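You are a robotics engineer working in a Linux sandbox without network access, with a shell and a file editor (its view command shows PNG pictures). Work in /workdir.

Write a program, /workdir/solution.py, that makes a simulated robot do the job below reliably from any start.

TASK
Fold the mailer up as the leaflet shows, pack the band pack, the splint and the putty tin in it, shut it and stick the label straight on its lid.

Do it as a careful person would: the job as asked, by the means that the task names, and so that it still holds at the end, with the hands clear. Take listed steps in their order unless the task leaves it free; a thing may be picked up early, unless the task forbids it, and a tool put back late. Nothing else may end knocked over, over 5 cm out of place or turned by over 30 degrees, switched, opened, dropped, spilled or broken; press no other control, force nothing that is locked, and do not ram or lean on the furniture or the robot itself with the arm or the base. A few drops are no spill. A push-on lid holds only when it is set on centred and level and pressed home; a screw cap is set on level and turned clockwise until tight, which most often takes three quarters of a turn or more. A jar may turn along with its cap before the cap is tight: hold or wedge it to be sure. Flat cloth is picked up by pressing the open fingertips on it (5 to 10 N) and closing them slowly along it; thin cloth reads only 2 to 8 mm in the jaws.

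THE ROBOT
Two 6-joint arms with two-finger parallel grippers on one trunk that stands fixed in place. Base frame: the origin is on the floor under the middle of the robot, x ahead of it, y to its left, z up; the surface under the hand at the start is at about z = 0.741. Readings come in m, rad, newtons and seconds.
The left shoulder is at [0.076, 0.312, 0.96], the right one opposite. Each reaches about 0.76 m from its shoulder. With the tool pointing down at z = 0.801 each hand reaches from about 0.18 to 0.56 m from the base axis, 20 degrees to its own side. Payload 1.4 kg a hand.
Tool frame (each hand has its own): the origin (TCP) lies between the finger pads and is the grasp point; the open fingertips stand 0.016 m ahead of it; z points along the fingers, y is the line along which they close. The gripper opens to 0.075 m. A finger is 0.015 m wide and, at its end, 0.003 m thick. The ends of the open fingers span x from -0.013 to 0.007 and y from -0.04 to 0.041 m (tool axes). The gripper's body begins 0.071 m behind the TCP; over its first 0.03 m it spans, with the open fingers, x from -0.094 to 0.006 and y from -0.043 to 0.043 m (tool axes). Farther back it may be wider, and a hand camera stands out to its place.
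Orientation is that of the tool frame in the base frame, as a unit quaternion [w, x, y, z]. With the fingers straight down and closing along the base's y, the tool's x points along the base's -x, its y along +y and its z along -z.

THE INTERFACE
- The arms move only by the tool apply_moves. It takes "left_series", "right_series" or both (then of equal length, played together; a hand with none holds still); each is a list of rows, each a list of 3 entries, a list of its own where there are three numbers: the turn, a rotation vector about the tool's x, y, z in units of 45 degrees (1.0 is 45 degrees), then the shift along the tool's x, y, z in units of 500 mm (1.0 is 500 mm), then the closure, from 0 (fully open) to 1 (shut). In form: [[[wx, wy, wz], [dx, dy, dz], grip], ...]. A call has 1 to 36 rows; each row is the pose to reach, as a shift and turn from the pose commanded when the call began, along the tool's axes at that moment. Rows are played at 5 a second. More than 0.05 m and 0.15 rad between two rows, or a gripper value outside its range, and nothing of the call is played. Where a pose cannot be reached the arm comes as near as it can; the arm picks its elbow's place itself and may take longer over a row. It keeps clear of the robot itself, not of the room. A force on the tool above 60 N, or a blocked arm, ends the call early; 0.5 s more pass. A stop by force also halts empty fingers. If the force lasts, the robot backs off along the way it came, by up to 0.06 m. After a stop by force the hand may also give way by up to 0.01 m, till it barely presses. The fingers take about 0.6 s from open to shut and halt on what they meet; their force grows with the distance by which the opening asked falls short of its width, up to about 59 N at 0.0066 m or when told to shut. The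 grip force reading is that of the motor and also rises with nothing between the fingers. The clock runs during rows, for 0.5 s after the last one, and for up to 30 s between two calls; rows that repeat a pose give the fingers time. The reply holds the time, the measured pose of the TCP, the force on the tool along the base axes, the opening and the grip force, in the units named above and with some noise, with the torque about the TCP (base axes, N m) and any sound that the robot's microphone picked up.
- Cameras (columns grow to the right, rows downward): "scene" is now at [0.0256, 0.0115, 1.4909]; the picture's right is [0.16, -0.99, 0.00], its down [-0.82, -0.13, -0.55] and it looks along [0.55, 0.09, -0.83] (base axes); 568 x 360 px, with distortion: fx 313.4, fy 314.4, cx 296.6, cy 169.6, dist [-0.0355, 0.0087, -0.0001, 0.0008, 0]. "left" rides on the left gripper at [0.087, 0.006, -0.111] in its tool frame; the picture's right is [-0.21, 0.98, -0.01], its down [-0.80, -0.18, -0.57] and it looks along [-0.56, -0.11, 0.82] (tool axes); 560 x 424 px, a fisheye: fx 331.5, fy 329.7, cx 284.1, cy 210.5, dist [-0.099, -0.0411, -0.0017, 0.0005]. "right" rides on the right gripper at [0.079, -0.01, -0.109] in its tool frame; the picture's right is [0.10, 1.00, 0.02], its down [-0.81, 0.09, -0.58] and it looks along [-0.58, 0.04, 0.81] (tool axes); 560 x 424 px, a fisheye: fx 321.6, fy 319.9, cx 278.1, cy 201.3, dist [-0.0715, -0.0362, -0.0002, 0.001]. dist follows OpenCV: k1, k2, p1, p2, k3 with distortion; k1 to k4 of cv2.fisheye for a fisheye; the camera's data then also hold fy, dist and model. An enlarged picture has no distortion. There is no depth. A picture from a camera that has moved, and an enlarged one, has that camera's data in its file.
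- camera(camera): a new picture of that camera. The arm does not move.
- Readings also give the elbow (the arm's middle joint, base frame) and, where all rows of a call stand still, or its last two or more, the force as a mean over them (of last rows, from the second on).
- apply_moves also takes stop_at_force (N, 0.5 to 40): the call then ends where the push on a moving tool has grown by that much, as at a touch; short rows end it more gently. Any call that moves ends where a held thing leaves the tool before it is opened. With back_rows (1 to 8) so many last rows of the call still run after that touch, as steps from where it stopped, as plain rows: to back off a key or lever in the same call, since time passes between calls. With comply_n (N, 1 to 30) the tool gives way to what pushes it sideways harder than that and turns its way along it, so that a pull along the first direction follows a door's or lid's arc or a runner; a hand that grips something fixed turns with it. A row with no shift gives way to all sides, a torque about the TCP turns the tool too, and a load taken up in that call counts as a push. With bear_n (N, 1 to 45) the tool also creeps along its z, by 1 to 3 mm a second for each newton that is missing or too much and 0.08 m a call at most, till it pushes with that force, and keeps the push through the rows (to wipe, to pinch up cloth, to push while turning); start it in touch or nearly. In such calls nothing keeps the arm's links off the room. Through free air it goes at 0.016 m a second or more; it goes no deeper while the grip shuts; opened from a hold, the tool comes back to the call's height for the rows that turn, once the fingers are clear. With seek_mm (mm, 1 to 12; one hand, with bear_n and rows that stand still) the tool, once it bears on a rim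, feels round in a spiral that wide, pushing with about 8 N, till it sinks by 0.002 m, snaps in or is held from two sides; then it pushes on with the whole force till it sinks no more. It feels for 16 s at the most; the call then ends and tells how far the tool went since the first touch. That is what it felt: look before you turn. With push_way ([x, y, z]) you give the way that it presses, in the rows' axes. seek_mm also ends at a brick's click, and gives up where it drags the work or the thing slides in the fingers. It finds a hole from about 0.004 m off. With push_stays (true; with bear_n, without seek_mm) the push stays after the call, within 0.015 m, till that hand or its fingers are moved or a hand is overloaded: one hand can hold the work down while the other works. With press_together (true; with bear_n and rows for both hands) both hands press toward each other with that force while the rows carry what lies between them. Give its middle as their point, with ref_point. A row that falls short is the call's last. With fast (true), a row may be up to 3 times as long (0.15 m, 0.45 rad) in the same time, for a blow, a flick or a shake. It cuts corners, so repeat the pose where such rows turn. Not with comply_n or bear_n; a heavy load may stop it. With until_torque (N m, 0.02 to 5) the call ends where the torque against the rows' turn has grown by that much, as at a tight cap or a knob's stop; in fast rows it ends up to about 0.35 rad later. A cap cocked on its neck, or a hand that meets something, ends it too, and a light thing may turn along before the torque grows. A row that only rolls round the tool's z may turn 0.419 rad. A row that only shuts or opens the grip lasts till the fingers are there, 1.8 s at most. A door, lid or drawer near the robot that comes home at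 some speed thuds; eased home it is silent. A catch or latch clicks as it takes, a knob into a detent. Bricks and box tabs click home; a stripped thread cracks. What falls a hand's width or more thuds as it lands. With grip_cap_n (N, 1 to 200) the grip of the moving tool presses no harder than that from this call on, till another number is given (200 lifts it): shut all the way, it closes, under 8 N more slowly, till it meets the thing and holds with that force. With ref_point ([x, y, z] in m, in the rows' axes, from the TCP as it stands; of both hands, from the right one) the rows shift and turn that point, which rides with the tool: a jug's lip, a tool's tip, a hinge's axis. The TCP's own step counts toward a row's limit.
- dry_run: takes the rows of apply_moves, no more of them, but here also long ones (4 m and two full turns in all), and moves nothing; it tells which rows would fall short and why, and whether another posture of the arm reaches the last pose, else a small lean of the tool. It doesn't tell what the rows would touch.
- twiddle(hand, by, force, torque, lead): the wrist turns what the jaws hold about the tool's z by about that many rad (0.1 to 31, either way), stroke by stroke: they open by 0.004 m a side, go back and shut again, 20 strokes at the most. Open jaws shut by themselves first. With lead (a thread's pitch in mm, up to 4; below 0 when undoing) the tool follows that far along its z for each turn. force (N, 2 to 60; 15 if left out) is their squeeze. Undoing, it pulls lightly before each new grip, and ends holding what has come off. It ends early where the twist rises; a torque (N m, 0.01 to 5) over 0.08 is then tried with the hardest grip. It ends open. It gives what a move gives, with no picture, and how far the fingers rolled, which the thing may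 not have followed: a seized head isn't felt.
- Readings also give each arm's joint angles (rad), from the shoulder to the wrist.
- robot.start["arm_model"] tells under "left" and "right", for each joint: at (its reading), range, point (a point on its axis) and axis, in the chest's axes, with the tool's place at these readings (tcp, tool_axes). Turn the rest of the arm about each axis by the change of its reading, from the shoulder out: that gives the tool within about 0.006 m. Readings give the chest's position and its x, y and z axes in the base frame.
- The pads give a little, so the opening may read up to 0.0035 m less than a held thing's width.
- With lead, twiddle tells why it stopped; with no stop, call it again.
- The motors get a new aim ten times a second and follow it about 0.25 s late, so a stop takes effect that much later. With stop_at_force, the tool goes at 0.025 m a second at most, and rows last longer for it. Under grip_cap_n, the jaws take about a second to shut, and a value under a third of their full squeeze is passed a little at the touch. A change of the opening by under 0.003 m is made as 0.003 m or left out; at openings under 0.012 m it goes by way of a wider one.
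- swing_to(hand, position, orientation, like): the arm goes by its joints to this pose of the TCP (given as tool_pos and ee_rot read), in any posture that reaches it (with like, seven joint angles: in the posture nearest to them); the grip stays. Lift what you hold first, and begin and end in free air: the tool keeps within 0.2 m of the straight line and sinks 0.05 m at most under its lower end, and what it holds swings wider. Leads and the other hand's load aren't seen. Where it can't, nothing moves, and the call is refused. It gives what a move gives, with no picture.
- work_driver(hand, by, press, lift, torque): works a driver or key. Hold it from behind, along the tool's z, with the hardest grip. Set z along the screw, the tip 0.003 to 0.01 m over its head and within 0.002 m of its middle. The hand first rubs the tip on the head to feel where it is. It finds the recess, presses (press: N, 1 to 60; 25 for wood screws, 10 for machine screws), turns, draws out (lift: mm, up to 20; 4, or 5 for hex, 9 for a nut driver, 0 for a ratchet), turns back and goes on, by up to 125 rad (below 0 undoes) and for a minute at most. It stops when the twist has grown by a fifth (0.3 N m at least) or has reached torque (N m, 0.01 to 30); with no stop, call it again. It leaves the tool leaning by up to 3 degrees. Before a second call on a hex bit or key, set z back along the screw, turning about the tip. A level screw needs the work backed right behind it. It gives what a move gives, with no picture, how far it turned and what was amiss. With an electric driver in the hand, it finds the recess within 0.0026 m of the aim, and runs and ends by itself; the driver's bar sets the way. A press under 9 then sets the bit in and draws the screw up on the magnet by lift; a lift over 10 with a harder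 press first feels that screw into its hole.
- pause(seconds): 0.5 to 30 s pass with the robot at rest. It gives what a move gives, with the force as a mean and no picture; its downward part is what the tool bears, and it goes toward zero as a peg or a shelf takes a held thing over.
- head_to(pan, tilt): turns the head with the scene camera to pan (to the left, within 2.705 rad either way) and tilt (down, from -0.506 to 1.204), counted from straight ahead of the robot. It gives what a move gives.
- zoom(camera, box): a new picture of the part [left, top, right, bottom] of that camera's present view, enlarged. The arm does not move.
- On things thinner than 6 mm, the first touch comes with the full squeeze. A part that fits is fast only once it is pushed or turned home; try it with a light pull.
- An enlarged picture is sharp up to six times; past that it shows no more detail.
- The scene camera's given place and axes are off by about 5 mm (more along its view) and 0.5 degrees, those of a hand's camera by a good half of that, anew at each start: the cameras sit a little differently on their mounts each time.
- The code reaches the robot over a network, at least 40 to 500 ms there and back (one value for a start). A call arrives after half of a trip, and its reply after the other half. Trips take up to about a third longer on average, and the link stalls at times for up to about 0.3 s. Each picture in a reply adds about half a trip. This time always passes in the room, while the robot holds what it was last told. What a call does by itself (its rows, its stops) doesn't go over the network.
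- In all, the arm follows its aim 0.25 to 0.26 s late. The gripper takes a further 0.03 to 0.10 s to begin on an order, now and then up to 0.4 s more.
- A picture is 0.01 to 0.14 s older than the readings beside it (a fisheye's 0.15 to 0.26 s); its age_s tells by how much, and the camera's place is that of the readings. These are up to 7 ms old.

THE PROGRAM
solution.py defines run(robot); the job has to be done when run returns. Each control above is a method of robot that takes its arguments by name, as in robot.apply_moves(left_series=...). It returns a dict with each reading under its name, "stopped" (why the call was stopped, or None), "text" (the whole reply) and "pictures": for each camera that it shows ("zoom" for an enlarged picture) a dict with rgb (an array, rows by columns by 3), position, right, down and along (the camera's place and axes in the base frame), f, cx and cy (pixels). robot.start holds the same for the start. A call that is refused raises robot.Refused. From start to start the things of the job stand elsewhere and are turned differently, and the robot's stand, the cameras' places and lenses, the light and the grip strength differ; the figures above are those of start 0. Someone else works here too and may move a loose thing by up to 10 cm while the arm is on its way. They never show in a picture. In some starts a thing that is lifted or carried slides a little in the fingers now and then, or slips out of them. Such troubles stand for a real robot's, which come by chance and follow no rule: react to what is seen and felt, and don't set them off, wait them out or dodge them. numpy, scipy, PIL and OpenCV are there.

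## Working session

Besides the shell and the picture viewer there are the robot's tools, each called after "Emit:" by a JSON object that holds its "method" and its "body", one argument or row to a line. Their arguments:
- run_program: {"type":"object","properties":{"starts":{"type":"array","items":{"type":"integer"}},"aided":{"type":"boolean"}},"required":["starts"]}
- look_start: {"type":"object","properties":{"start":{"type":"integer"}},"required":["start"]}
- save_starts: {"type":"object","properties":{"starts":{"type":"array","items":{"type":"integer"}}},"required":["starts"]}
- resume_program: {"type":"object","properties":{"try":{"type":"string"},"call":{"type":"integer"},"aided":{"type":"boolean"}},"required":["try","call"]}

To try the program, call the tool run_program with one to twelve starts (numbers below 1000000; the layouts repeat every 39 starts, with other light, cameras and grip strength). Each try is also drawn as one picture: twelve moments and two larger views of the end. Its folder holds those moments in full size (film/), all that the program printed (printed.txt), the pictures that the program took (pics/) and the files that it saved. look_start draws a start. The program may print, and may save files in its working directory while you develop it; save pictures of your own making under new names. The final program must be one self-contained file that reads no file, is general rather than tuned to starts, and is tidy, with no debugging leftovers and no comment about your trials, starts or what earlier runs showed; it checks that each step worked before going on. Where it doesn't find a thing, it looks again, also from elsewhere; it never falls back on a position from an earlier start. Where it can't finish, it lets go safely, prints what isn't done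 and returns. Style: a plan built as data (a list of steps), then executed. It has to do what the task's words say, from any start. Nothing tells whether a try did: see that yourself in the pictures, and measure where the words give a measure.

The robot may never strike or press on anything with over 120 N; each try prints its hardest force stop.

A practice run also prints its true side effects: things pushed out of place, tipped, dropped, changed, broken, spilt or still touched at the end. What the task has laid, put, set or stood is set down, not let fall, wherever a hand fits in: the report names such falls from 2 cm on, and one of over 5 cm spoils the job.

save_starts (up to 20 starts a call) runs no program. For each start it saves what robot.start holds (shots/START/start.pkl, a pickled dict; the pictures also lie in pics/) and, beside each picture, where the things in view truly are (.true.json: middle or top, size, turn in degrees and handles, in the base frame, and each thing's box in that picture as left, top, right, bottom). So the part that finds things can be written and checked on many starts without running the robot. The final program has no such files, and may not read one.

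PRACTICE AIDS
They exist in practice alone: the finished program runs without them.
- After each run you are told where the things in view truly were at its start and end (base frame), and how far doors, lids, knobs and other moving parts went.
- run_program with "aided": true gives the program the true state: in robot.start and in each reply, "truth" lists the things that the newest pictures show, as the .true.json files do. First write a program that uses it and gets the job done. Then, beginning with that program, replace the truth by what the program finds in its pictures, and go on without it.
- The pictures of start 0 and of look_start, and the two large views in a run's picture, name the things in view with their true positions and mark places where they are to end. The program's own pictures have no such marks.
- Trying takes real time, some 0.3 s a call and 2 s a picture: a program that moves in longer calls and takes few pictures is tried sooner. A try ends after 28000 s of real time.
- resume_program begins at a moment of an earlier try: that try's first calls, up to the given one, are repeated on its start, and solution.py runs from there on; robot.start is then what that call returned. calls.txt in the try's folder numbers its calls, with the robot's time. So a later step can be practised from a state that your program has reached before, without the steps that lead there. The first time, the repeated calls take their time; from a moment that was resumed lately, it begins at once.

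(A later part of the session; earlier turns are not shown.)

```bash
cd /workdir && sh p.sh <<'E'
from bads import *
import pickle,glob
S=pickle.load(open('runs/148_start261/snaps.pkl','rb'))
ims=[]
for n,s in ((740,S[2]),(751,S[3]),(786,S[5])):
    f=f'runs/148_start261/pics/{n}_zoom.png';d=json.load(open(f[:-3]+'json'));d['rgb']=cv2.imread(f)[...,::-1];v=View(d);v.pose=v.given@s['correction']
    m,a=s['bench']['mailer'],s['bench']['angles']
    f=MailerFit(v,m[2,3],{k:a[k] for k in a if k not in LID_PANELS});f.expected=f.state(m,{**a,'tuck':75})
    for t in range(25,96,5): print(t,'%.0f'%max(f.score(f.state(m,{**a,'tuck':t,'lid':l})) for l in np.arange(-2,14,.5)),f.refine(f.state(m,{**a,'tuck':t}))[1].count('tuck'),end='; ')
    print();ims.append(v.rgb)
cv2.imwrite('tmp/m.png',np.hstack([cv2.resize(i,(568,400)) for i in ims])[...,::-1].astype('uint8'))
E
```

```text
25 997 0; 30 1001 1; 35 1006 0; 40 1023 0; 45 994 0; 50 995 1; 55 995 1; 60 995 1; 65 996 1; 70 997 1; 75 1007 1; 80 1007 1; 85 1008 1; 90 1009 1; 95 1010 1; 
25 1003 0; 30 1014 0; 35 1009 1; 40 1009 1; 45 1005 1; 50 1006 1; 55 1006 1; 60 1007 1; 65 1010 0; 70 1018 0; 75 1033 0; 80 1052 0; 85 1025 0; 90 1022 0; 95 1023 1; 
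25 956 0; 30 962 1; 35 970 1; 40 962 1; 45 962 1; 50 958 1; 55 960 1; 60 961 1; 65 964 0; 70 968 0; 75 994 0; 80 1000 0; 85 973 0; 90 971 1; 95 974 1; 
```

```bash
cd /workdir && python3 - <<'E'
import sys;sys.path.insert(0,'tools')
from ed import *
sub('src/sight.py','"tuck": (-8, 110)','"tuck": (-8, 95)',
'''            x = y
        mask = self''','''            x = y
        if x[BEND_INDEX["tuck"]] > EDGE_ON and "tuck" in self.refine(x)[1]:
            x[BEND_INDEX["tuck"]] = EDGE_ON
        mask = self''',
'BEND_INDEX =','EDGE_ON = 38  # the angle at which the tuck of the standing lid hardly shows\nBEND_INDEX =')
cut('src/shut.py','def lid_lowering','def lid_pressing','''def lid_lowering(hand, angles):
    """Stops that roll the tuck over with one finger, nip it toward the lid and lower both till it is behind the front wall.

    That finger then swings up and out over the wall, while the other stays on the lid and presses it home.
    """
    def stop(lid, tuck, push=(0, 0), wider=0, upright=0, high=0):
        then, lean = {**angles, "lid": lid, "tuck": tuck}, max(lid - 24, -12)
        places, across = folded(then), rot(EX * lean * DEG) @ EY
        opening = (3 + 32 * math.sin(max(tuck, 90) * DEG)) / math.cos((lid - lean) * DEG)
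        point = apply(places["tuck"], np.array([*flap_spot(hand, "tuck", 32), 0]) * MM) / MM + high * EZ
        panel, finger, point = ("lid", EY, point + opening * across) if upright else ("tuck", -EY, point)
        turns, costs = leaning(-EY, lean - upright, (0,))
        return touch(point, -places[panel][:3, 2], lambda _: costs, finger, turns, angles=then, speed=0.05,
                     closure=closure_for(opening + wider), force=places["lid"][:3, :3] @ (0, -push[0], push[1]),
                     without=LID_PANELS + ("front",))

    lid, tuck = angles["lid"], angles["tuck"]
    rolling = np.linspace((lid, tuck, 12), (lid + 8, 116, 0), 4)
    return ([stop(lid, tuck, wider=16, high=35)] + [stop(a, b, (min(4, (b - tuck) / 9), 0), wider) for a, b, wider in rolling]
            + [stop(angle, 142, (np.interp(angle, (20, 45, 70), (3, 1.2, 0.6)), min(2.2, (angle - lid) / 17)))
               for angle in np.linspace(min(lid + 14, 62), 72, 5)]
            + [stop(73, 136, (0.6, 2.5), 15, 24), stop(76, 128, (0.6, 3), 29, 45), stop(83, 128, (0.4, 4), 29, 52),
               stop(90, 128, (0, 5), 29, 59), stop(90, 128, (0, 12), 29, 59), stop(90, 128, (0, 0), 29, 59),
               stop(60, 128, (0, 0), 37, 29, 70)])


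''')
E
sh r.sh 146_start261 645 l3
```

```text
(no output)
```

Emit:
{"method": "resume_program", "body": {
  "try": "146_start261",
  "call": 645,
  "aided": true
}}

```text
start 261: the program ran to its end; ended at 1765 s after 141 calls; force stops 0; side effects: none; picture: runs/149_start261/film.png
truly, at the start (base frame, m): mailer middle [0.42, 0.025, 0.746], turned 11.0 degrees; band pack middle [0.515, 0.321, 0.754], turned 27.0 degrees; mailer inside top [0.419, 0.029, 0.748], turned 11.0 degrees; splint middle [0.31, 0.382, 0.754], turned -74.0 degrees; putty tin middle [0.251, -0.194, 0.755], turned 95.0 degrees; label middle [0.591, -0.216, 0.82], turned -69.0 degrees; mailer left front ear middle [0.313, -0.09, 0.746], turned to -0.0 degrees (shut 90.0, open 0.0); mailer left outer wall middle [0.288, -0.002, 0.746], turned to 0.0 degrees (shut 90.0, open 0.0); mailer left wall top middle [0.253, -0.008, 0.746], turned to 0.0 degrees (shut 90.0, open 0.0); mailer front wall middle [0.438, -0.066, 0.746], turned to 0.0 degrees (shut 90.0, open 0.0); mailer left inner wall middle [0.22, -0.015, 0.746], turned to 0.0 degrees (shut 90.0, open 0.0); mailer left lid wing middle [0.271, 0.184, 0.746], turned to 0.0 degrees (shut 90.0, open 0.0); mailer left back ear middle [0.277, 0.09, 0.746], turned to 0.0 degrees (shut 90.0, open 0.0); mailer lid middle [0.384, 0.206, 0.746], turned to -0.0 degrees (shut 90.0, open 0.0); mailer back wall middle [0.402, 0.116, 0.746], turned to -0.0 degrees (shut 90.0, open 0.0); mailer tuck flap middle [0.367, 0.292, 0.746], turned to -0.0 degrees (shut 90.0, open 0.0)
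truly, at the end (base frame, m): mailer middle [0.414, 0.044, 0.746], turned -89.0 degrees; band pack middle [0.412, 0.098, 0.757], turned -171.0 degrees; mailer inside top [0.418, 0.044, 0.748], turned -89.0 degrees; splint middle [0.421, -0.02, 0.757], turned -177.0 degrees; putty tin middle [0.416, 0.037, 0.758], turned 10.0 degrees; label middle [0.591, -0.216, 0.82], turned -69.0 degrees; mailer left wall top middle [0.413, 0.144, 0.81], turned to 80.3 degrees (shut 90.0, open 0.0); mailer left outer wall middle [0.413, 0.147, 0.778], turned to 89.6 degrees (shut 90.0, open 0.0); mailer left inner wall middle [0.413, 0.14, 0.78], turned to 99.0 degrees (shut 90.0, open 0.0); mailer left lid wing middle [0.413, 0.136, 0.784], turned to 89.1 degrees (shut 90.0, open 0.0)
truly, parts that move: mailer left front ear turns from 90 (shut) to 0 (open) degrees: -0 at the start, -0 to -0 on the way, -0 at the end; mailer left outer wall turns from 90 (shut) to 0 (open) degrees: 0 at the start, 0 to 89.6 on the way, 89.6 at the end; mailer left wall top turns from 90 (shut) to 0 (open) degrees: 0 at the start, 0 to 80.3 on the way, 80.3 at the end; mailer front wall turns from 90 (shut) to 0 (open) degrees: 0 at the start, 0 to 89.6 on the way, 89.2 at the end; mailer left inner wall turns from 90 (shut) to 0 (open) degrees: 0 at the start, 0 to 99 on the way, 99 at the end; mailer left lid wing turns from 90 (shut) to 0 (open) degrees: 0 at the start, -0.2 to 149.6 on the way, 89.1 at the end; mailer left back ear turns from 90 (shut) to 0 (open) degrees: 0 at the start, 0 to 0 on the way, 0 at the end; mailer lid turns from 90 (shut) to 0 (open) degrees: -0 at the start, -0 to 91 on the way, 91 at the end
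```

```bash
cd /workdir; r=$(ls runs | tail -1); W=170 sh g.sh $r "fold the tuck" 70 | grep -v MOVED
```

```text
STEP [1521s #675] fold the tuck flap (0)
 SEEN [428 45 744] -88 | lid=9 tuck=79 Lw=49 Rw=49
STEP [1550s #685] fold the left wing (0)
 >> left hand out of reach, approached as far as the arm can: row 7 (row 7: the arm would meet the other arm; short by 0.003 m and 0.0 rad) work_flaps
PRINT Could not fold the left wing: a hand was stopped in its stroke @fold_wing>work_flaps.
 SEEN [421 45 744] -88 | lid=6 tuck=79 Lw=68 Rw=49
STEP [1593s #705] fold the left wing (1)
 SEEN [421 44 744] -89 | lid=4 tuck=79 Lw=88 Rw=49
STEP [1642s #722] fold the right wing (0)
 SEEN [421 44 744] -89 | lid=4 tuck=79 Lw=88 Rw=89
END [1690s #740] real 421
 4/79 f0.0: tip[-19 46 189] F[-0 -1 1] o50 box[1 -10 2] lid 5.1 tuck 78.9 F 89.1 B 89.6
 7/91 f1.4: tip[-20 37 180] F[0 1 2] o44 box[1 -10 2] lid 8.5 tuck 92.3 F 89.2 B 89.6
 9/104 f2.7: tip[-20 30 170] F[-0 -1 3] o41 box[1 -10 2] lid 11.7 tuck 103.2 F 89.2 B 89.8
 12/116 f4.0: tip[-20 25 159] F[1 2 4] o35 box[1 -10 2] lid 15.7 tuck 120.9 F 89.3 B 90.3
 12/116 f4.0: tip[-21 26 160] F[0 -1 2] o35 box[1 -10 2] lid 15.3 tuck 120.6 F 89.3 B 90.3
 12/116 f4.0: tip[-21 28 161] F[-1 -1 3] o35 box[1 -10 2] lid 13.8 tuck 120.5 F 89.3 B 90.3
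 18/142 f3.1: tip[-19 23 156] F[-1 -2 5] o24 box[1 -11 2] lid 15.3 tuck 135.3 F 89.4 B 90.7
 32/142 f2.7: tip[-20 4 144] F[1 -1 6] o24 box[1 -11 2] lid 27.9 tuck 135.3 F 89.4 B 91.2
 45/142 f2.5: tip[-20 -14 127] F[1 -1 5] o24 box[-0 -10 2] lid 42.7 tuck 134.7 F 89.4 B 91.2
 59/142 f2.4: tip[-20 -23 106] F[1 -1 3] o24 box[-0 -5 2] lid 57.9 tuck 133.5 F 89.4 B 91.2
 72/142 f2.3: tip[-19 -29 83] F[-0 -0 4] o24 box[-0 -4 2] lid 72.1 tuck 133.0 F 89.4 B 91.2
 72/142 f2.3: tip[-20 -29 83] F[-1 0 3] o24 box[-0 -4 2] lid 72.2 tuck 133.2 F 89.4 B 91.2
 72/142 f2.3: tip[-19 -29 83] F[-1 1 1] o24 box[-0 -4 2] lid 72.2 tuck 133.2 F 89.4 B 91.2
 72/142 f2.3: tip[-20 -28 83] F[-0 0 2] o24 box[0 -3 2] lid 72.1 tuck 133.3 F 89.4 B 91.2
 73/136 f2.6: tip[-20 -38 84] F[-1 -1 2] o43 box[0 -3 2] lid 71.1 tuck 102.4 F 89.4 B 91.2
 76/128 f3.1: tip[-19 -50 83] F[-1 0 2] o60 box[1 -5 2] lid 74.5 tuck 101.1 F 89.4 B 91.2
 83/128 f4.0: tip[-18 -53 71] F[-0 -0 2] o60 box[1 -5 2] lid 82.2 tuck 96.5 F 89.4 B 91.2
 90/128 f5.0: tip[-18 -54 60] F[-1 1 2] o60 box[1 -5 2] lid 89.8 tuck 89.8 F 89.1 B 91.2
 90/128 f12.0: tip[-17 -55 57] F[1 0 10] o60 box[1 -6 2] lid 91.0 tuck 88.6 F 89.2 B 91.2
 90/128 f0.0: tip[-22 -56 65] F[-0 -1 -1] o60 box[-0 -7 2] lid 91.0 tuck 88.6 F 89.2 B 91.2
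 60/128 f0.0: tip[-22 -49 176] F[-1 0 -0] o66 box[-0 -7 2] lid 91.0 tuck 88.6 F 89.2 B 91.2
 SEEN [425 45 744] -89 | lid=90
```

```bash
cd /workdir && grep -h "out of reach" runs/14[36]_*/log.txt runs/120_*/log.txt | sed -E 's/.*hand out of reach, approached as far as the arm can: //' | cut -c1-200 | head -30
```

```text
row 2 (row 2: the arm would meet the other arm; short by 0.012 m and 0.017 rad) step_back>travel>follow
row 11 (row 11: the arm would meet the other arm; short by 0.009 m and 0.017 rad) prise_ear
row 13 (row 13: the arm would meet the other arm; short by 0.005 m and 0.0 rad) bend_over
row 15 (row 15: joint 4 at its end (1 is at the shoulder); short by 0.022 m and 0.052 rad) pinch>clamp>travel>follow
row 1 (row 1: the arm can't take that pose from this posture; short by 0.0 m and 0.052 rad) pack>carry>grip
row 18 (row 18: the arm would meet the other arm; short by 0.003 m and 0.0 rad) prise_ear
row 3 (row 3: the arm would meet the robot's body; short by 0.008 m and 0.017 rad) lock_side
row 3 (row 3: the arm would meet the robot's body; short by 0.004 m and 0.017 rad) lock_side
row 2 (row 2: the arm would meet the robot's body; short by 0.003 m and 0.017 rad) lock_side
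row 1 (row 1: the arm would meet the robot's body; short by 0.009 m and 0.0 rad) prise
row 2 (row 2: the arm would meet the robot's body; short by 0.005 m and 0.0 rad) prise
row 3 (row 3: the arm would meet the robot's body; short by 0.007 m and 0.017 rad) ; right hand out of reach, approached as far as the arm can lock_side
row 3 (row 3: the arm would meet the robot's body; short by 0.005 m and 0.017 rad) lock_side
row 2 (row 2: the arm would meet the robot's body; short by 0.004 m and 0.017 rad) lock_side
row 3 (row 3: the arm would meet the robot's body; short by 0.005 m and 0.017 rad) lock_side
row 14 (row 14: the arm would meet the other arm; short by 0.017 m and 0.07 rad) begin>travel>follow
```

```bash
cd /workdir && W=220 G='STEP|>>|PRINT|DRAG|CRASH|CARRY|HOOK|MOVED band|ITEM band' sh s.sh 146_start236 "find the" | grep -E "band|PRINT|>>" | cut -c1-600; grep -n -i "band" runs/146_start236/log.txt | cut -c1-170 | head -50
```

```text
@#0] find things (0); ITEM band pack [507 -394 753] 119 err[-3 -2] -0.8 size[79 47 18] [79 46 18] tilt 0 in [385 119 0] -155
#107] crease front wall (0); HOOK splint [677 157 753] 51 to [677 157 753] 51;PRINT Could not crease front wall: fingers do not get down beside splint @bring_to>set_aside>carry.
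#126] crease front wall (1);PRINT Could not crease front wall: fingers do not get down beside splint @bring_to>set_aside>carry.
#138] crease front wall (2);PRINT Could not crease front wall: fingers do not get down beside putty tin @bring_to>set_aside>carry.
#150] crease front wall (3);PRINT Could not crease front wall: fingers do not get down beside splint @bring_to>set_aside>carry.
#207] lift lid (0);PRINT Could not lift lid: fingers do not get down beside putty tin @bring_to>set_aside>carry.
#439] lock left side (0); >> heard: click, click seat_side
#468] lock right side (0); >> heard: click, click seat_side
#489] pack band pack (0); >> 3 (right hand): slip carry;PRINT Could not pack band pack: band pack is not between fingers @set_aside>carry>feel.
#509] pack band pack (1); >> heard: crack carry; CARRY band pack [506 -392 753] 123 to [408 -392 753] 172
#529] pack band pack (2); ITEM band pack [413 -390 753] -179 err[-2 -1] 1.8 size[78 46 18] [79 46 18] tilt 0 in [406 24 0] -88; CARRY band pack [413 -390 753] -179 to [403 70 761] 179; ITEM band pack [403 67 756] -3 err[
#605] bend tuck flap (0); MOVED band pack [14 2 0] 3 ; MOVED band pack [-10 -3 0] -3 
#649] shut lid (0); MOVED band pack [-4 -58 0] -6 begin>travel>follow; MOVED band pack [1 -7 0] -1 ; MOVED band pack [-6 -69 0] 1 ; MOVED band pack [37 -17 0] -8 
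#662] shut lid (1); MOVED band pack [43 -15 0] -6 ; MOVED band pack [4 -1 0] 0 ; MOVED band pack [20 -12 0] 3 
#674] shut lid (2); MOVED band pack [38 -16 0] -6 ; MOVED band pack [33 -14 0] -3 
#684] shut lid (3);PRINT Could not shut lid: left hand has no reach at stop 0 of its stroke @shut_lid>plan>plan_stroke.
#685] shut lid (4);PRINT Could not shut lid: left hand has no reach at stop 0 of its stroke @shut_lid>plan>plan_stroke.;PRINT NOT DONE;
4:  ITEM band pack [507 -394 753] 119 err[-3 -2] -0.8 size[79 47 18] [79 46 18] tilt 0 in [385 119 0] -155
110:STEP [1025s #489] pack the band pack (0) cpu 99
112:PRINT Could not pack the band pack: the band pack is not between the fingers @set_aside>carry>feel.
114:STEP [1050s #509] pack the band pack (1) cpu 100
116:  CARRY band pack [506 -392 753] 123 to [408 -392 753] 172
118:STEP [1076s #529] pack the band pack (2) cpu 101
119:  ITEM band pack [413 -390 753] -179 err[-2 -1] 1.8 size[78 46 18] [79 46 18] tilt 0 in [406 24 0] -88
120:  CARRY band pack [413 -390 753] -179 to [403 70 761] 179
122:  ITEM band pack [403 67 756] -3 err[2 -2] -2.9 size[76 45 17] [79 46 18] tilt 0 in [-51 5 3] 88
138:   MOVED band pack [1218s] [14 2 0] 3 
142:   MOVED band pack [1227s] [-10 -3 0] -3 
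152:   MOVED band pack [1333s] [-4 -58 0] -6 begin>travel>follow
156:   MOVED band pack [1335s] [1 -7 0] -1 
160:   MOVED band pack [1340s] [-6 -69 0] 1 
164:   MOVED band pack [1346s] [37 -17 0] -8 
170:   MOVED band pack [1372s] [43 -15 0] -6 
174:   MOVED band pack [1382s] [4 -1 0] 0 
178:   MOVED band pack [1393s] [20 -12 0] 3 
184:   MOVED band pack [1410s] [38 -16 0] -6 
188:   MOVED band pack [1417s] [33 -14 0] -3 
```

```bash
cd /workdir && sed -n '1,40p;108,118p' runs/146_start236/log.txt | cut -c1-170 | grep -v "not at"; sed -n '133,165p' runs/146_start236/log.txt | grep -vE "MOVED (band|splint|putty)" | cut -c1-170; grep -c "heard: crack" runs/1[24]*/log.txt | grep -v ":0"; grep -n "not between\|left the tool.*carry\|do not get down" runs/14[36]_*/log.txt | cut -c1-150
```

```text
STEP [0s #0] find the things (0) cpu 1
  BLANK [360 -18 753] -86 err[1 -1] -0.8 dz4.5 edge 0.263 0.00
  LABEL [623 -324 828] -94 err[-3 -3] -0.7 dz4.7
  ITEM band pack [507 -394 753] 119 err[-3 -2] -0.8 size[79 47 18] [79 46 18] tilt 0 in [385 119 0] -155
  ITEM splint [677 157 753] 51 err[2 -5] -1.1 size[67 39 17] [65 39 19] tilt 0 in [-152 328 0] 137
  ITEM putty tin [606 224 753] -2 err[0 -5] 63.7 size[52 52 19] [54 54 18] tilt 0 in [-224 263 0] 84
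STEP [5s #16] gauge the left hand (0) cpu 2
  CAL 6/2.6 5/0.3 3/0.3 2/0.2 1/0.2 1/0.4 1/0.4 3/0.1 3/0.5 1/0.2
  SEEN [61s] [360 -18 753] -86 err[1 -1] -0.8 c[97] 0s |
STEP [61s #48] gauge the right hand (0) cpu 3
  CAL 4/4.7 11/2.1 2/0.2 2/0.2 2/0.4 1/0.5 2/0.4 2/0.4 3/0.2 2/0.2
  SEEN [112s] [360 -18 753] -86 err[1 -1] -0.8 c[97] 0s |
STEP [112s #80] prise up an ear (0) cpu 5
   [130s] 10/10 lag[3 1 -1]: r tip[104 86 47] z[-2 0 -9] F[5 -1 1] o75 l tip[-39 86 0] z[2 -0 -9] F[-3 -2 22] o0  Rbe=41
  SEEN [143s] [360 -18 753] -86 err[1 -1] -0.8 c[97] 0s | Rbe=21
STEP [143s #93] raise the ear as a handle (0) cpu 9
   [159s] 6/6 lag[2 0 -0]: r tip[87 87 63] z[-6 0 -7] F[1 -2 -0] o68 l tip[-42 86 1] z[2 -0 -9] F[-0 -1 24] o0  Rbe=73
  SEEN [174s] [360 -18 753] -86 err[1 -1] -0.8 c[97] 0s | Rbe=38
STEP [174s #107] crease the front wall (0) cpu 12
   MOVED splint [186s] [-32 22 0] -23 
  HOOK splint [677 157 753] 51 to [677 157 753] 51
  SEEN [191s] [360 -18 753] -86 err[1 -1] -0.8 c[97] 0s | Rbe=38
  ITEM splint [646 180 753] 29 err[3 -4] -0.0 size[67 39 17] [65 39 19] tilt 0 in [-177 299 0] 115
PRINT Could not crease the front wall: the fingers do not get down beside the splint @bring_to>set_aside>carry.
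  SEEN [207s] [360 -18 753] -86 err[1 -1] -0.8 c[97] 0s | Rbe=38
STEP [207s #126] crease the front wall (1) cpu 15
  ITEM putty tin [613 223 753] -3 err[1 -5] 61.0 size[52 52 19] [54 54 18] tilt 0 in [-223 270 0] 83
PRINT Could not crease the front wall: the fingers do not get down beside the splint @bring_to>set_aside>carry.
   MOVED putty tin [218s] [-2 4 0] 0 recover>grip
  SEEN [223s] [360 -18 753] -86 err[1 -1] -0.8 c[97] 0s | Rbe=38
STEP [223s #138] crease the front wall (2) cpu 17
  ITEM putty tin [617 225 753] 71 err[1 -5] -47.4 size[52 52 19] [54 54 18] tilt 0 in [-224 273 0] 156
PRINT Could not crease the front wall: the fingers do not get down beside the putty tin @bring_to>set_aside>carry.
  SEEN [239s] [360 -18 753] -86 err[1 -1] -0.8 c[97] 0s | Rbe=38
STEP [239s #150] crease the front wall (3) cpu 19
  ITEM splint [652 179 753] 29 err[2 -4] -0.7 size[67 40 17] [65 39 19] tilt 0 in [-175 306 0] 115
PRINT Could not crease the front wall: the fingers do not get down beside the splint @bring_to>set_aside>carry.
   MOVED putty tin [250s] [-1 4 0] 1 recover>grip
  SEEN [256s] [360 -18 753] -86 err[1 -1] -0.8 c[97] 0s | Rbe=38
STEP [256s #162] crease the front wall (4) cpu 21
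   >> [1010s]  heard: click, click seat_side
  SEEN [1025s] [397 16 753] -91 err[2 -2] -0.1 c[96] 0s |
STEP [1025s #489] pack the band pack (0) cpu 99
   >> [1040s] stopped in row 3 (right hand): the held thing left the tool; the commanded pose is now the measured one  carry
PRINT Could not pack the band pack: the band pack is not between the fingers @set_aside>carry>feel.
  SEEN [1050s] [397 16 753] -91 err[2 -2] -0.1 c[96] 0s |
STEP [1050s #509] pack the band pack (1) cpu 100
   >> [1070s]  heard: crack carry
  CARRY band pack [506 -392 753] 123 to [408 -392 753] 172
  SEEN [1076s] [397 16 753] -91 err[2 -2] -0.1 c[96] 0s |
STEP [1076s #529] pack the band pack (2) cpu 101
  SEEN [1170s] [397 15 753] -91 err[2 -2] -0.1 c[97] 0s |
STEP [1170s #593] bend the lid's wings (0) cpu 105
  SEEN [1205s] [396 14 753] -91 err[2 -2] -0.8 c[96] 1s | Lw=50 Rw=50
STEP [1205s #605] bend the tuck flap (0) cpu 107
   MOVED mailer [1218s] [19 2 0] 3 
   MOVED mailer [1227s] [-13 -3 0] -3 
  SEEN [1235s] [402 14 753] -91 err[2 -2] -0.1 c[96] 0s | lid=4 tuck=110 Lw=48 Rw=49
STEP [1235s #615] fold the left wing (0) cpu 108
  SEEN [1278s] [402 13 753] -92 err[2 -2] -0.8 c[96] 0s | tuck=110 Lw=91 Rw=51
STEP [1278s #632] fold the right wing (0) cpu 109
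  SEEN [1323s] [401 13 753] -92 err[1 -2] -0.7 c[96] 0s | lid=-3 tuck=110 Lw=89 Rw=92
STEP [1323s #649] shut the lid (0) cpu 111
   MOVED mailer [1333s] [-9 -59 0] -6 begin>travel>follow
   MOVED mailer [1335s] [0 -8 0] -1 
   MOVED mailer [1340s] [-6 -74 0] 2 
   MOVED mailer [1346s] [29 -17 0] -8 
runs/146_start236/log.txt:1
runs/143_start200/log.txt:103:PRINT Could not pack the splint: the splint is not between the fingers @pack>carry>feel.
runs/143_start200/log.txt:108:PRINT Could not pack the splint: the splint is not between the fingers @pack>carry>feel.
runs/146_start236/log.txt:24:PRINT Could not crease the front wall: the fingers do not get down beside the splint @bring_to>set_aside>carry.
runs/146_start236/log.txt:28:PRINT Could not crease the front wall: the fingers do not get down beside the splint @bring_to>set_aside>carry.
runs/146_start236/log.txt:33:PRINT Could not crease the front wall: the fingers do not get down beside the putty tin @bring_to>set_aside>carry.
runs/146_start236/log.txt:37:PRINT Could not crease the front wall: the fingers do not get down beside the splint @bring_to>set_aside>carry.
runs/146_start236/log.txt:53:PRINT Could not lift the lid: the fingers do not get down beside the putty tin @bring_to>set_aside>carry.
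runs/146_start236/log.txt:111:   >> [1040s] stopped in row 3 (right hand): the held thing left the tool; the commanded pose is now the measured one  c
runs/146_start236/log.txt:112:PRINT Could not pack the band pack: the band pack is not between the fingers @set_aside>carry>feel.
runs/146_start247/log.txt:67:PRINT Could not crease the front wall: the putty tin is not between the fingers @set_aside>carry>feel.
runs/146_start261/log.txt:116:PRINT Could not pack the band pack: the band pack is not between the fingers @pack>carry>feel.
runs/146_start265/log.txt:97:PRINT Could not pack the splint: the splint is not between the fingers @set_aside>carry>feel.
```

```bash
cd /workdir && sed -n '488,530p' runs/146_start236/calls.txt | tr '\n' ';' | sed 's/apply_moves/m/g'; python3 tools/pic.py 146_start236:120,492,512 cols=3 scale=0.8 | tail -1; ls runs/146_start236/pics | grep -E "^(1[0-5]|49|51)" | grep png | tr '\n' ' '
```

```text
488 1024.8 s m;489 1025.0 s zoom;490 1025.4 s zoom;491 1025.7 s zoom;492 1025.9 s zoom;493 1029.6 s m;494 1030.7 s pause;495 1030.8 s camera;496 1032.6 s m;497 1033.4 s m;498 1034.2 s m;499 1036.9 s m;500 1039.5 s m;501 1040.3 s swing_to;502 1041.1 s swing_to;503 1042.0 s m;504 1042.8 s m;505 1043.6 s swing_to;506 1044.6 s m;507 1046.3 s m;508 1049.5 s m;509 1049.6 s zoom;510 1050.0 s zoom;511 1050.2 s zoom;512 1050.5 s zoom;513 1053.9 s m;514 1055.0 s pause;515 1055.1 s camera;516 1056.8 s m;517 1057.6 s m;518 1058.5 s m;519 1061.1 s m;520 1062.3 s m;521 1064.8 s m;522 1065.8 s m;523 1066.6 s m;524 1067.4 s m;525 1069.8 s m;526 1071.2 s m;527 1073.5 s m;528 1075.9 s m;529 1076.0 s zoom;530 1076.3 s zoom;110_zoom.png 111_zoom.png 112_zoom.png 113_zoom.png 127_zoom.png 128_zoom.png 129_zoom.png 130_zoom.png 135_zoom.png 136_zoom.png 137_zoom.png 139_zoom.png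 142_left.png 149_zoom.png 150_zoom.png 151_zoom.png 152_zoom.png 156_left.png 490_zoom.png 491_zoom.png 519_zoom.png 
```

```bash
cd /workdir && cat src/slide.py; sed -n '/^def item_near/,$p' src/look.py | head -90
```

```text
# ---------------------------------------------------------------- putting the mailer where the hands can work

@dataclass
class Stand:
    """Where the mailer should lie for a step. Spots are (x, y, radius) in its frame, in mm."""

    ahead: float = None  # of the robot; with none, the mailer stays where it is
    bare: tuple = ()  # spots where the fingers need the bare table
    hidden: tuple = ()  # spots where nothing to be packed should be left
    rehearsed: bool = True


def carried_along(bench, stop, frames):
    """The same stop with the mailer at each of these poses."""
    return [replace(stop, poses=step @ stop.poses, without=tuple(PANELS)[1:])
            for step in inverse(bench.mailer) @ frames]


def within_reach(bench, frames):
    """Whether a hand could take the mailer's handle at these poses, with its wrist clear of the trunk."""
    found = np.zeros(frames.shape[:-2], bool)
    for hand in HANDS:
        for grasp in by_handle(hand, handle_of(bench), bench.angles, 68).poses[1:18:3]:
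            T = frames @ grasp
            found |= (solve_arm(hand, T)[1] > 0.1) & (apply(T, (-0.045, 0, -0.2))[..., 0] > 0.21)
    return found


def plan_dragging(bench, frames):
    """A stroke that takes the mailer by its handle along a way, as far as one hand can go with it."""
    handle, counts = handle_of(bench), {min(len(frames), most) for most in (12, 9, 7, 5, 4, 3, 2)}
    good_ends = np.append(within_reach(bench, frames[:-1]), True)
    for count, opening in product(sorted(counts, key=lambda count: (good_ends[count - 1], count), reverse=True), (44, 68)):
        for hand in nearer_hands(frames[count // 2] @ pose(None, PANELS[handle][3].mean(0))):
            way = carried_along(bench, by_handle(hand, handle, bench.angles), frames[1:count])
            with contextlib.suppress(Trouble):
                return bench.plan(hand, pinching([by_handle(hand, handle, bench.angles, opening), *way]))
    raise Trouble(f"no hand can draw the mailer by its {handle}")


def drag(bench, frames):
    stroke = plan_dragging(bench, frames)
    with bench.pinch(stroke) as rest:
        bench.play(rest)
        bench.home_in(stroke.hand, stroke.poses[-1], 3 * MM)
        bench.shift(frames[len(rest.stops)])


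def outline_of(bench):
    places = folded(bench.angles)
    return np.vstack([apply(places[name], along_outline(panel[3], 0.03)[0]) for name, panel in PANELS.items()])


def from_fixtures(bench):
    return distances(bench.things["feeder"], bench.things["leaflet"])


def best_place(bench, stand, action, content):
    """The pose of the mailer nearest to a stand's at which an action can be planned; content favours the present one."""
    here = np.array([*bench.mailer[:2, 3], yaw_of(bench.mailer)])
    scales = np.array([0.025, 0.06, 8 * DEG])
    wanted = np.array([stand.ahead, 0.04, -90 * DEG]) + scales * bench.whim[0] * (1.5, 1, 0.5)
    offsets = np.stack(np.meshgrid(np.arange(-3, 6, 0.25), np.arange(-2, 4.5, 0.25), np.arange(-3, 3.1, 0.5)), -1).reshape(-1, 3)
    offsets = np.vstack([wrap(here - wanted) / scales, offsets])
    x, y, yaw = (wanted + offsets * scales).T
    places = level(x, y, bench.mailer[2, 3], yaw)
    far = from_fixtures(bench)
    spare = np.minimum(far[cells(apply(places, outline_of(bench)))].min(1) - 0.005,
                       bench.inland(apply(places, PANELS["floor"][3])).min(1))
    for spot in np.array(stand.bare) * MM:
        points = apply(places, spot * (1, 1, 0))
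        spare = np.minimum.reduce([spare, far[cells(points)] - spot[2], bench.inland(points) - 0.012])
    costs = np.where((spare > 0.008) & (x > 0.305), np.sum(offsets ** 2, 1) + np.maximum(0, 0.022 - spare) / 0.002, np.inf)
    costs[0] = np.sum(offsets[0] ** 2) if spare[0] > 0 else np.inf
    ranks = np.sqrt(costs)
    ranks[0] -= content
    for _ in range(30):
        k = np.argmin(ranks)
        if np.isfinite(ranks[k]) and (not stand.rehearsed or bench.rehearse(action, places[k])):
            return places[k] if k else bench.mailer
        ranks[np.linalg.norm(offsets - offsets[k], axis=1) < 0.9] = np.inf
    raise Trouble("there is no place for the mailer where the hands have room")


def frames_through(bench, stations, counts):
    """Poses of the mailer along stations (x and y of its hub, its yaw), with so many steps between each two."""
    legs = [stations[..., k, None, :] + np.diff(stations, axis=-2)[..., k, None, :] * np.arange(1, count + 1)[:, None] / count
            for k, count in enumerate(counts) if count]
    x, y, yaw = np.moveaxis(np.concatenate([stations[..., :1, :], *legs], -2), -1, 0)
    return level(x, y, bench.mailer[2, 3], yaw) @ pose(None, -HUB)


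def cells_swept(bench, frames):
    return cells(apply(frames.reshape(-1, 4, 4), outline_of(bench)).reshape(*frames.shape[:-2], -1, 3))


def way_to(bench, goal):
    """Poses that take the mailer to a goal on the table, clear of the fixtures and past few loose things."""
    start, end = (np.append(apply(T, HUB)[:2], yaw_of(T)) for T in (bench.mailer, goal))
    turns = [turn for turn in wrap(end[2] - start[2]) + np.array([0, -2, 2]) * math.pi if abs(turn) < 1.5 * math.pi]
    vias = [start[:2], end[:2], *GRID[75:145:7, 160:280:8, :2].reshape(-1, 2)]
    stations = np.array([[start, (*via, start[2] + a * turn), (*via, start[2] + b * turn), (*end[:2], start[2] + turn)]
                         for turn in turns for via in vias for a, b in ((1, 1), (0, 1), (0.5, 0.5), (0, 0))])
    legs = np.linalg.norm(np.diff(stations, axis=1) * (1, 1, 0.17), axis=2)
    counts = 6, 10, 6
    frames = frames_through(bench, stations, counts)
    swept = cells_swept(bench, frames)
    steps = np.repeat(legs / counts, counts, 1)
    lag = np.clip(start[2] - np.unwrap(yaw_of(frames)), -8 * DEG, 8 * DEG)  # the card trails a turn of its handle
    pivot = PANELS[handle_of(bench)][3].mean(0)
    trailing = frames @ level(*pivot, lag) @ pose(None, -pivot)
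    crowding = np.interp(from_fixtures(bench), (0.008, 0.016, 0.035), (8, 1, 0))
    crowded = crowding[swept].sum(2) + 0.5 * crowding[cells_swept(bench, trailing)].sum(2)
    costs = np.sum(steps * (1 + crowded[:, 1:]), 1) + 0.01 * (legs > 0).sum(1)
    costs += 20 * np.maximum(0, 0.09 - bench.inland(stations).min(1))
    costs += 4 * (1 - within_reach(bench, frames[:, 1::2]).mean(1))
    costs += sum(0.1 * (distances(bench.things[name])[swept].min((1, 2)) < 0.012) for name in loose_items(bench))
    k = np.argmin(costs)
    return frames_through(bench, stations[k], np.ceil(legs[k] / 0.04 - 0.01).astype(int))


def spot_points(place, spots, scale=1.0):
    rings = np.vstack([share * rim_of((2, 2, 0), True)[0][::4] for share in (0.3, 0.65, 1)])
    return [apply(place, ((x, y, 0) + scale * radius * rings) * MM) for x, y, radius in spots]


def hindering(bench, action):
    """The fewest loose things without which an action can be planned."""
    loose = loose_items(bench)
    choices = (names for count in range(len(loose) + 1) for names in combinations(loose, count))
    return next((names for names in choices if bench.rehearse(action, bench.mailer, set(loose) - set(names))), ())


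def bring_to(bench, attempt, stand, action):
    """Moves the mailer to the best place for an action, after taking loose things out of its way."""
    if bench.angles != bench.seen:
        find_mailer(bench)
    for round_ in range(14):
        glance_at_items(bench)
        goal = best_place(bench, stand, action, 1.2 + 0.1 * round_) if stand.ahead and bench.angles["lid"] < LOWERED else bench.mailer
        frames = [goal] if goal is bench.mailer else way_to(bench, goal)
        needed = spot_points(frames[-1], stand.bare, 0.6 + 0.25 * attempt) + spot_points(frames[-1], stand.hidden)
        if len(frames) > 1:
            needed += [apply(blend(A, B, np.array([0.5, 1])), outline_of(bench)).reshape(-1, 3) for A, B in zip(frames, frames[1:])]
        from_needed, from_card = distances(*needed), distances(apply(bench.mailer, outline_of(bench)))
        in_the_way = [name for name in loose_items(bench) if from_needed[cells(bench.things[name])].min()
                      < min(0.012, from_card[cells(bench.things[name])].min())]
        if stand.rehearsed and len(frames) == 1:
            in_the_way += hindering(bench, action)
        if in_the_way:
            set_aside(bench, min(in_the_way, key=lambda name: bench.items[name].place[0, 3]), frames[-1], needed)
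        elif len(frames) > 1:
            drag(bench, frames)
        else:
            return
        bench.step_back()
        find_mailer(bench)
def item_near(bench, name, spot):
    """Measures a thing if it shows in a close view of a spot; else gives None."""
    height = bench.mailer[2, 3]
    for _ in range(2):
        view = bench.eyes.close_up(spot, 0.13, 0.1)
        spot = next(spot_item(view, name, height), None)
        if spot is None:
            break
        if view.inside(view.project(spot), 100):
            on_card = panel_at(apply(inverse(bench.mailer), spot)) == 0
            if item := fit_item(view, name, spot, height + CARD * on_card, bench.table_hue):
                bench.put(name, item)
            return item
    return None


def find_item(bench, name):
    eyes, height = bench.eyes, bench.mailer[2, 3]

    def spots():
        if name in bench.items:
            yield bench.items[name].place[:3, 3]
        yield from spot_item(eyes.overview(), name, height)
        for y in (0.33, -0.33):
            yield from spot_item(eyes.close_up(np.array([0.45, y, height]), 0.37, 0.3), name, height)

    eyes.search(name, lambda: next(filter(None, (item_near(bench, name, spot) for spot in spots())), None))


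def glance_at_items(bench):
    for name in loose_items(bench):
        with contextlib.suppress(Trouble):
            find_item(bench, name)


def hand_view(bench, hand):
    bench.rig.wait()
    arm, view = bench.arms[hand], View(bench.rig.robot.camera(camera=hand)["pictures"][hand])
    view.pose = arm.at @ arm.camera_mount()
    return view


def has_moved(bench, hand, name):
    """Whether the camera of a hand above a thing shows its print only somewhere else."""
    item = bench.items[name]
    offsets = [np.abs(apply(inverse(item.place), spot)) for spot in spot_item(hand_view(bench, hand), name, item.place[2, 3])]
    return bool(offsets) and all(np.any(offset[:2] > item.size[:2] / 2 + 8 * MM) for offset in offsets)


def find_label(bench):
    def find():
        guess = spot_label(bench.eyes.overview(), bench.mailer[2, 3], bench.table_hue)
        return None if guess is None else fit_label(bench.eyes.close_up(guess[:3, 3], 0.12, 0.1), guess)

    bench.label = bench.eyes.search("label", find)
    bench.things["feeder"] = box_points(bench.label @ FEEDER_FOOT, FEEDER)
    bench.things["glue"] = box_points(bench.label @ pose(None, (0, -0.04, -0.03)), np.array([0.15, 0.05, 0.045]))


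def survey(bench, attempt):
    """Finds all that is on the table."""
    bench.step_back()
    find_blank(bench)
    find_label(bench)
    for name in ITEMS:
        find_item(bench, name)
    bench.eyes.turn(HEAD_POSES[0])
    bench.things["leaflet"] = standing_things(bench.eyes.whole, bench.mailer[2, 3],
                                              [*bench.things.values(), *(apply(bench.mailer, panel[3]) for panel in PANELS.values())])
    bench.achieved.add("survey")


def viewpoints(bench, hand, count):
    """Tool poses, as unlike as can be, from which a hand's camera sees the flat blank."""
    looks = TURNS @ bench.arms[hand].mount[:3, 2]
    turns, looks = TURNS[looks[:, 2] < -0.65], looks[looks[:, 2] < -0.65]
    T = pose(turns, apply(bench.mailer, HUB / 2) + 0.12 * looks / looks[:, 2:] + bench.random.normal(0, 0.025, looks.shape) * (1, 1, 0.5))
    q, reach = solve_arm(hand, T)
    usable = (reach > 0.12) & (T[:, 2, 2] < -0.45) & (bench.room(hand).clearance(T, 0) > 0.035)
    if usable.sum() < count:
        raise Trouble(f"the {hand} hand cannot get over the blank")
    T, q = T[usable], q[usable]
    chosen = [np.argmin(np.linalg.norm(q - solve_arm(hand, PARKED[hand])[0], axis=1))]
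    while len(chosen) < count:
        chosen.append(np.argmax(np.linalg.norm(q[:, None] - q[chosen], axis=2).min(1)))
    return T[chosen[:1] + sorted(chosen[1:], key=lambda k: q[k, 5])]


def camera_over_blank(view, mailer):
    """The true pose of a hand's camera that sees the flat blank, or None."""
```

```bash
cd /workdir && grep -vE "not at|why|ITEM|CAL" runs/146_start247/log.txt | sed -E 's/ c\[.*//; s/ err\[.*//' | cut -c1-120 | grep -vE "SEEN" | head -50
```

```text
STEP [0s #0] find the things (0) cpu 1
  BLANK [450 68 748] 36
  LABEL [511 -187 823] -63
STEP [6s #15] gauge the left hand (0) cpu 2
STEP [62s #47] gauge the right hand (0) cpu 3
STEP [112s #79] prise up an ear (0) cpu 5
   [132s] 10/10 lag[-3 1 -2]: r tip[-104 86 48] z[2 -0 -9] F[-7 -2 2] o75 l tip[33 93 2] z[-1 -1 -9] F[4 -2 24] o0  Lbe=
STEP [146s #92] raise the ear as a handle (0) cpu 9
   [165s] 6/6 lag[1 3 -1]: r tip[-85 84 58] z[5 -0 -8] F[-2 -2 1] o68 l tip[38 93 3] z[-1 -1 -9] F[2 -2 24] o0  Lbe=70
STEP [181s #105] crease the front wall (0) cpu 12
  CARRY splint [223 353 748] 2 to [356 504 748] 0
   [225s] 6/6 lag[-1 6 -3]: l tip[-134 28 36] z[1 3 -8] F[-0 7 3] o2  Lbe=70
  DRAG 24 to [389 100 748] -94, got to [414 125 748] 87
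  DRAG 21 to [389 100 748] -94, got to [354 149 748] 111
  DRAG 15 to [389 100 748] -94, got to [353 179 748] 149
  DRAG 12 to [389 100 748] -94, got to [342 191 748] 161
  DRAG 13 to [389 100 748] -94, got to [295 175 748] -160
  DRAG 16 to [389 100 748] -94, got to [300 186 748] 180
  DRAG 15 to [389 100 748] -94, got to [356 179 748] 153
  DRAG 13 to [389 100 748] -94, got to [341 197 748] 173
  DRAG 16 to [389 100 748] -94, got to [302 186 748] 178
   [444s] 11/11 lag[1 0 2]: l tip[-21 -7 23] z[-5 4 -6] F[1 1 1] o0  Lbe=30
  DRAG 15 to [389 100 748] -94, got to [279 76 748] -94
  DRAG 15 to [389 100 748] -94, got to [306 203 748] -170
  DRAG 14 to [389 100 748] -94, got to [353 196 748] 152
  DRAG 14 to [389 100 748] -94, got to [353 201 748] 151
PRINT Could not crease the front wall: the left hand has no reach at stop 3 of its stroke @crease_wall>plan>plan_stroke.
STEP [536s #329] crease the front wall (1) cpu 58
  DRAG 16 to [389 100 748] -94, got to [301 186 748] 179
  DRAG 14 to [389 100 748] -94, got to [352 195 748] 151
  DRAG 14 to [389 100 748] -94, got to [357 198 748] 150
  DRAG 14 to [389 100 748] -94, got to [357 197 748] 151
  DRAG 15 to [389 100 748] -94, got to [352 198 748] 151
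   >> [674s] stopped in row 1 (left hand): the held thing left the tool; the commanded pose is now the measured one  beg
PRINT Could not crease the front wall: the putty tin is not between the fingers @set_aside>carry>feel.
STEP [685s #428] crease the front wall (2) cpu 77
  DRAG 16 to [377 93 748] -93, got to [302 186 748] 178
  DRAG 16 to [377 93 748] -93, got to [302 186 748] 178
  DRAG 13 to [377 93 748] -93, got to [354 199 748] 151
  DRAG 13 to [377 93 748] -93, got to [354 199 748] 151
  DRAG 15 to [377 93 748] -93, got to [319 193 748] 178
  DRAG 13 to [377 93 748] -93, got to [354 197 748] 151
  DRAG 17 to [377 93 748] -93, got to [314 184 748] 166
  DRAG 14 to [377 93 748] -93, got to [356 197 748] 151
  DRAG 14 to [377 93 748] -93, got to [350 199 748] 152
  CARRY putty tin [521 372 748] -2 to [492 488 748] 0
  DRAG 15 to [377 93 748] -93, got to [318 192 748] 178
   [988s] 11/11 lag[1 1 0]: l tip[62 -47 30] z[-4 3 -7] F[-3 -3 -3] o0  Lbe=37
  DRAG 16 to [377 93 748] -93, got to [242 163 748] -93
  DRAG 14 to [377 93 748] -93, got to [315 191 748] -170
```

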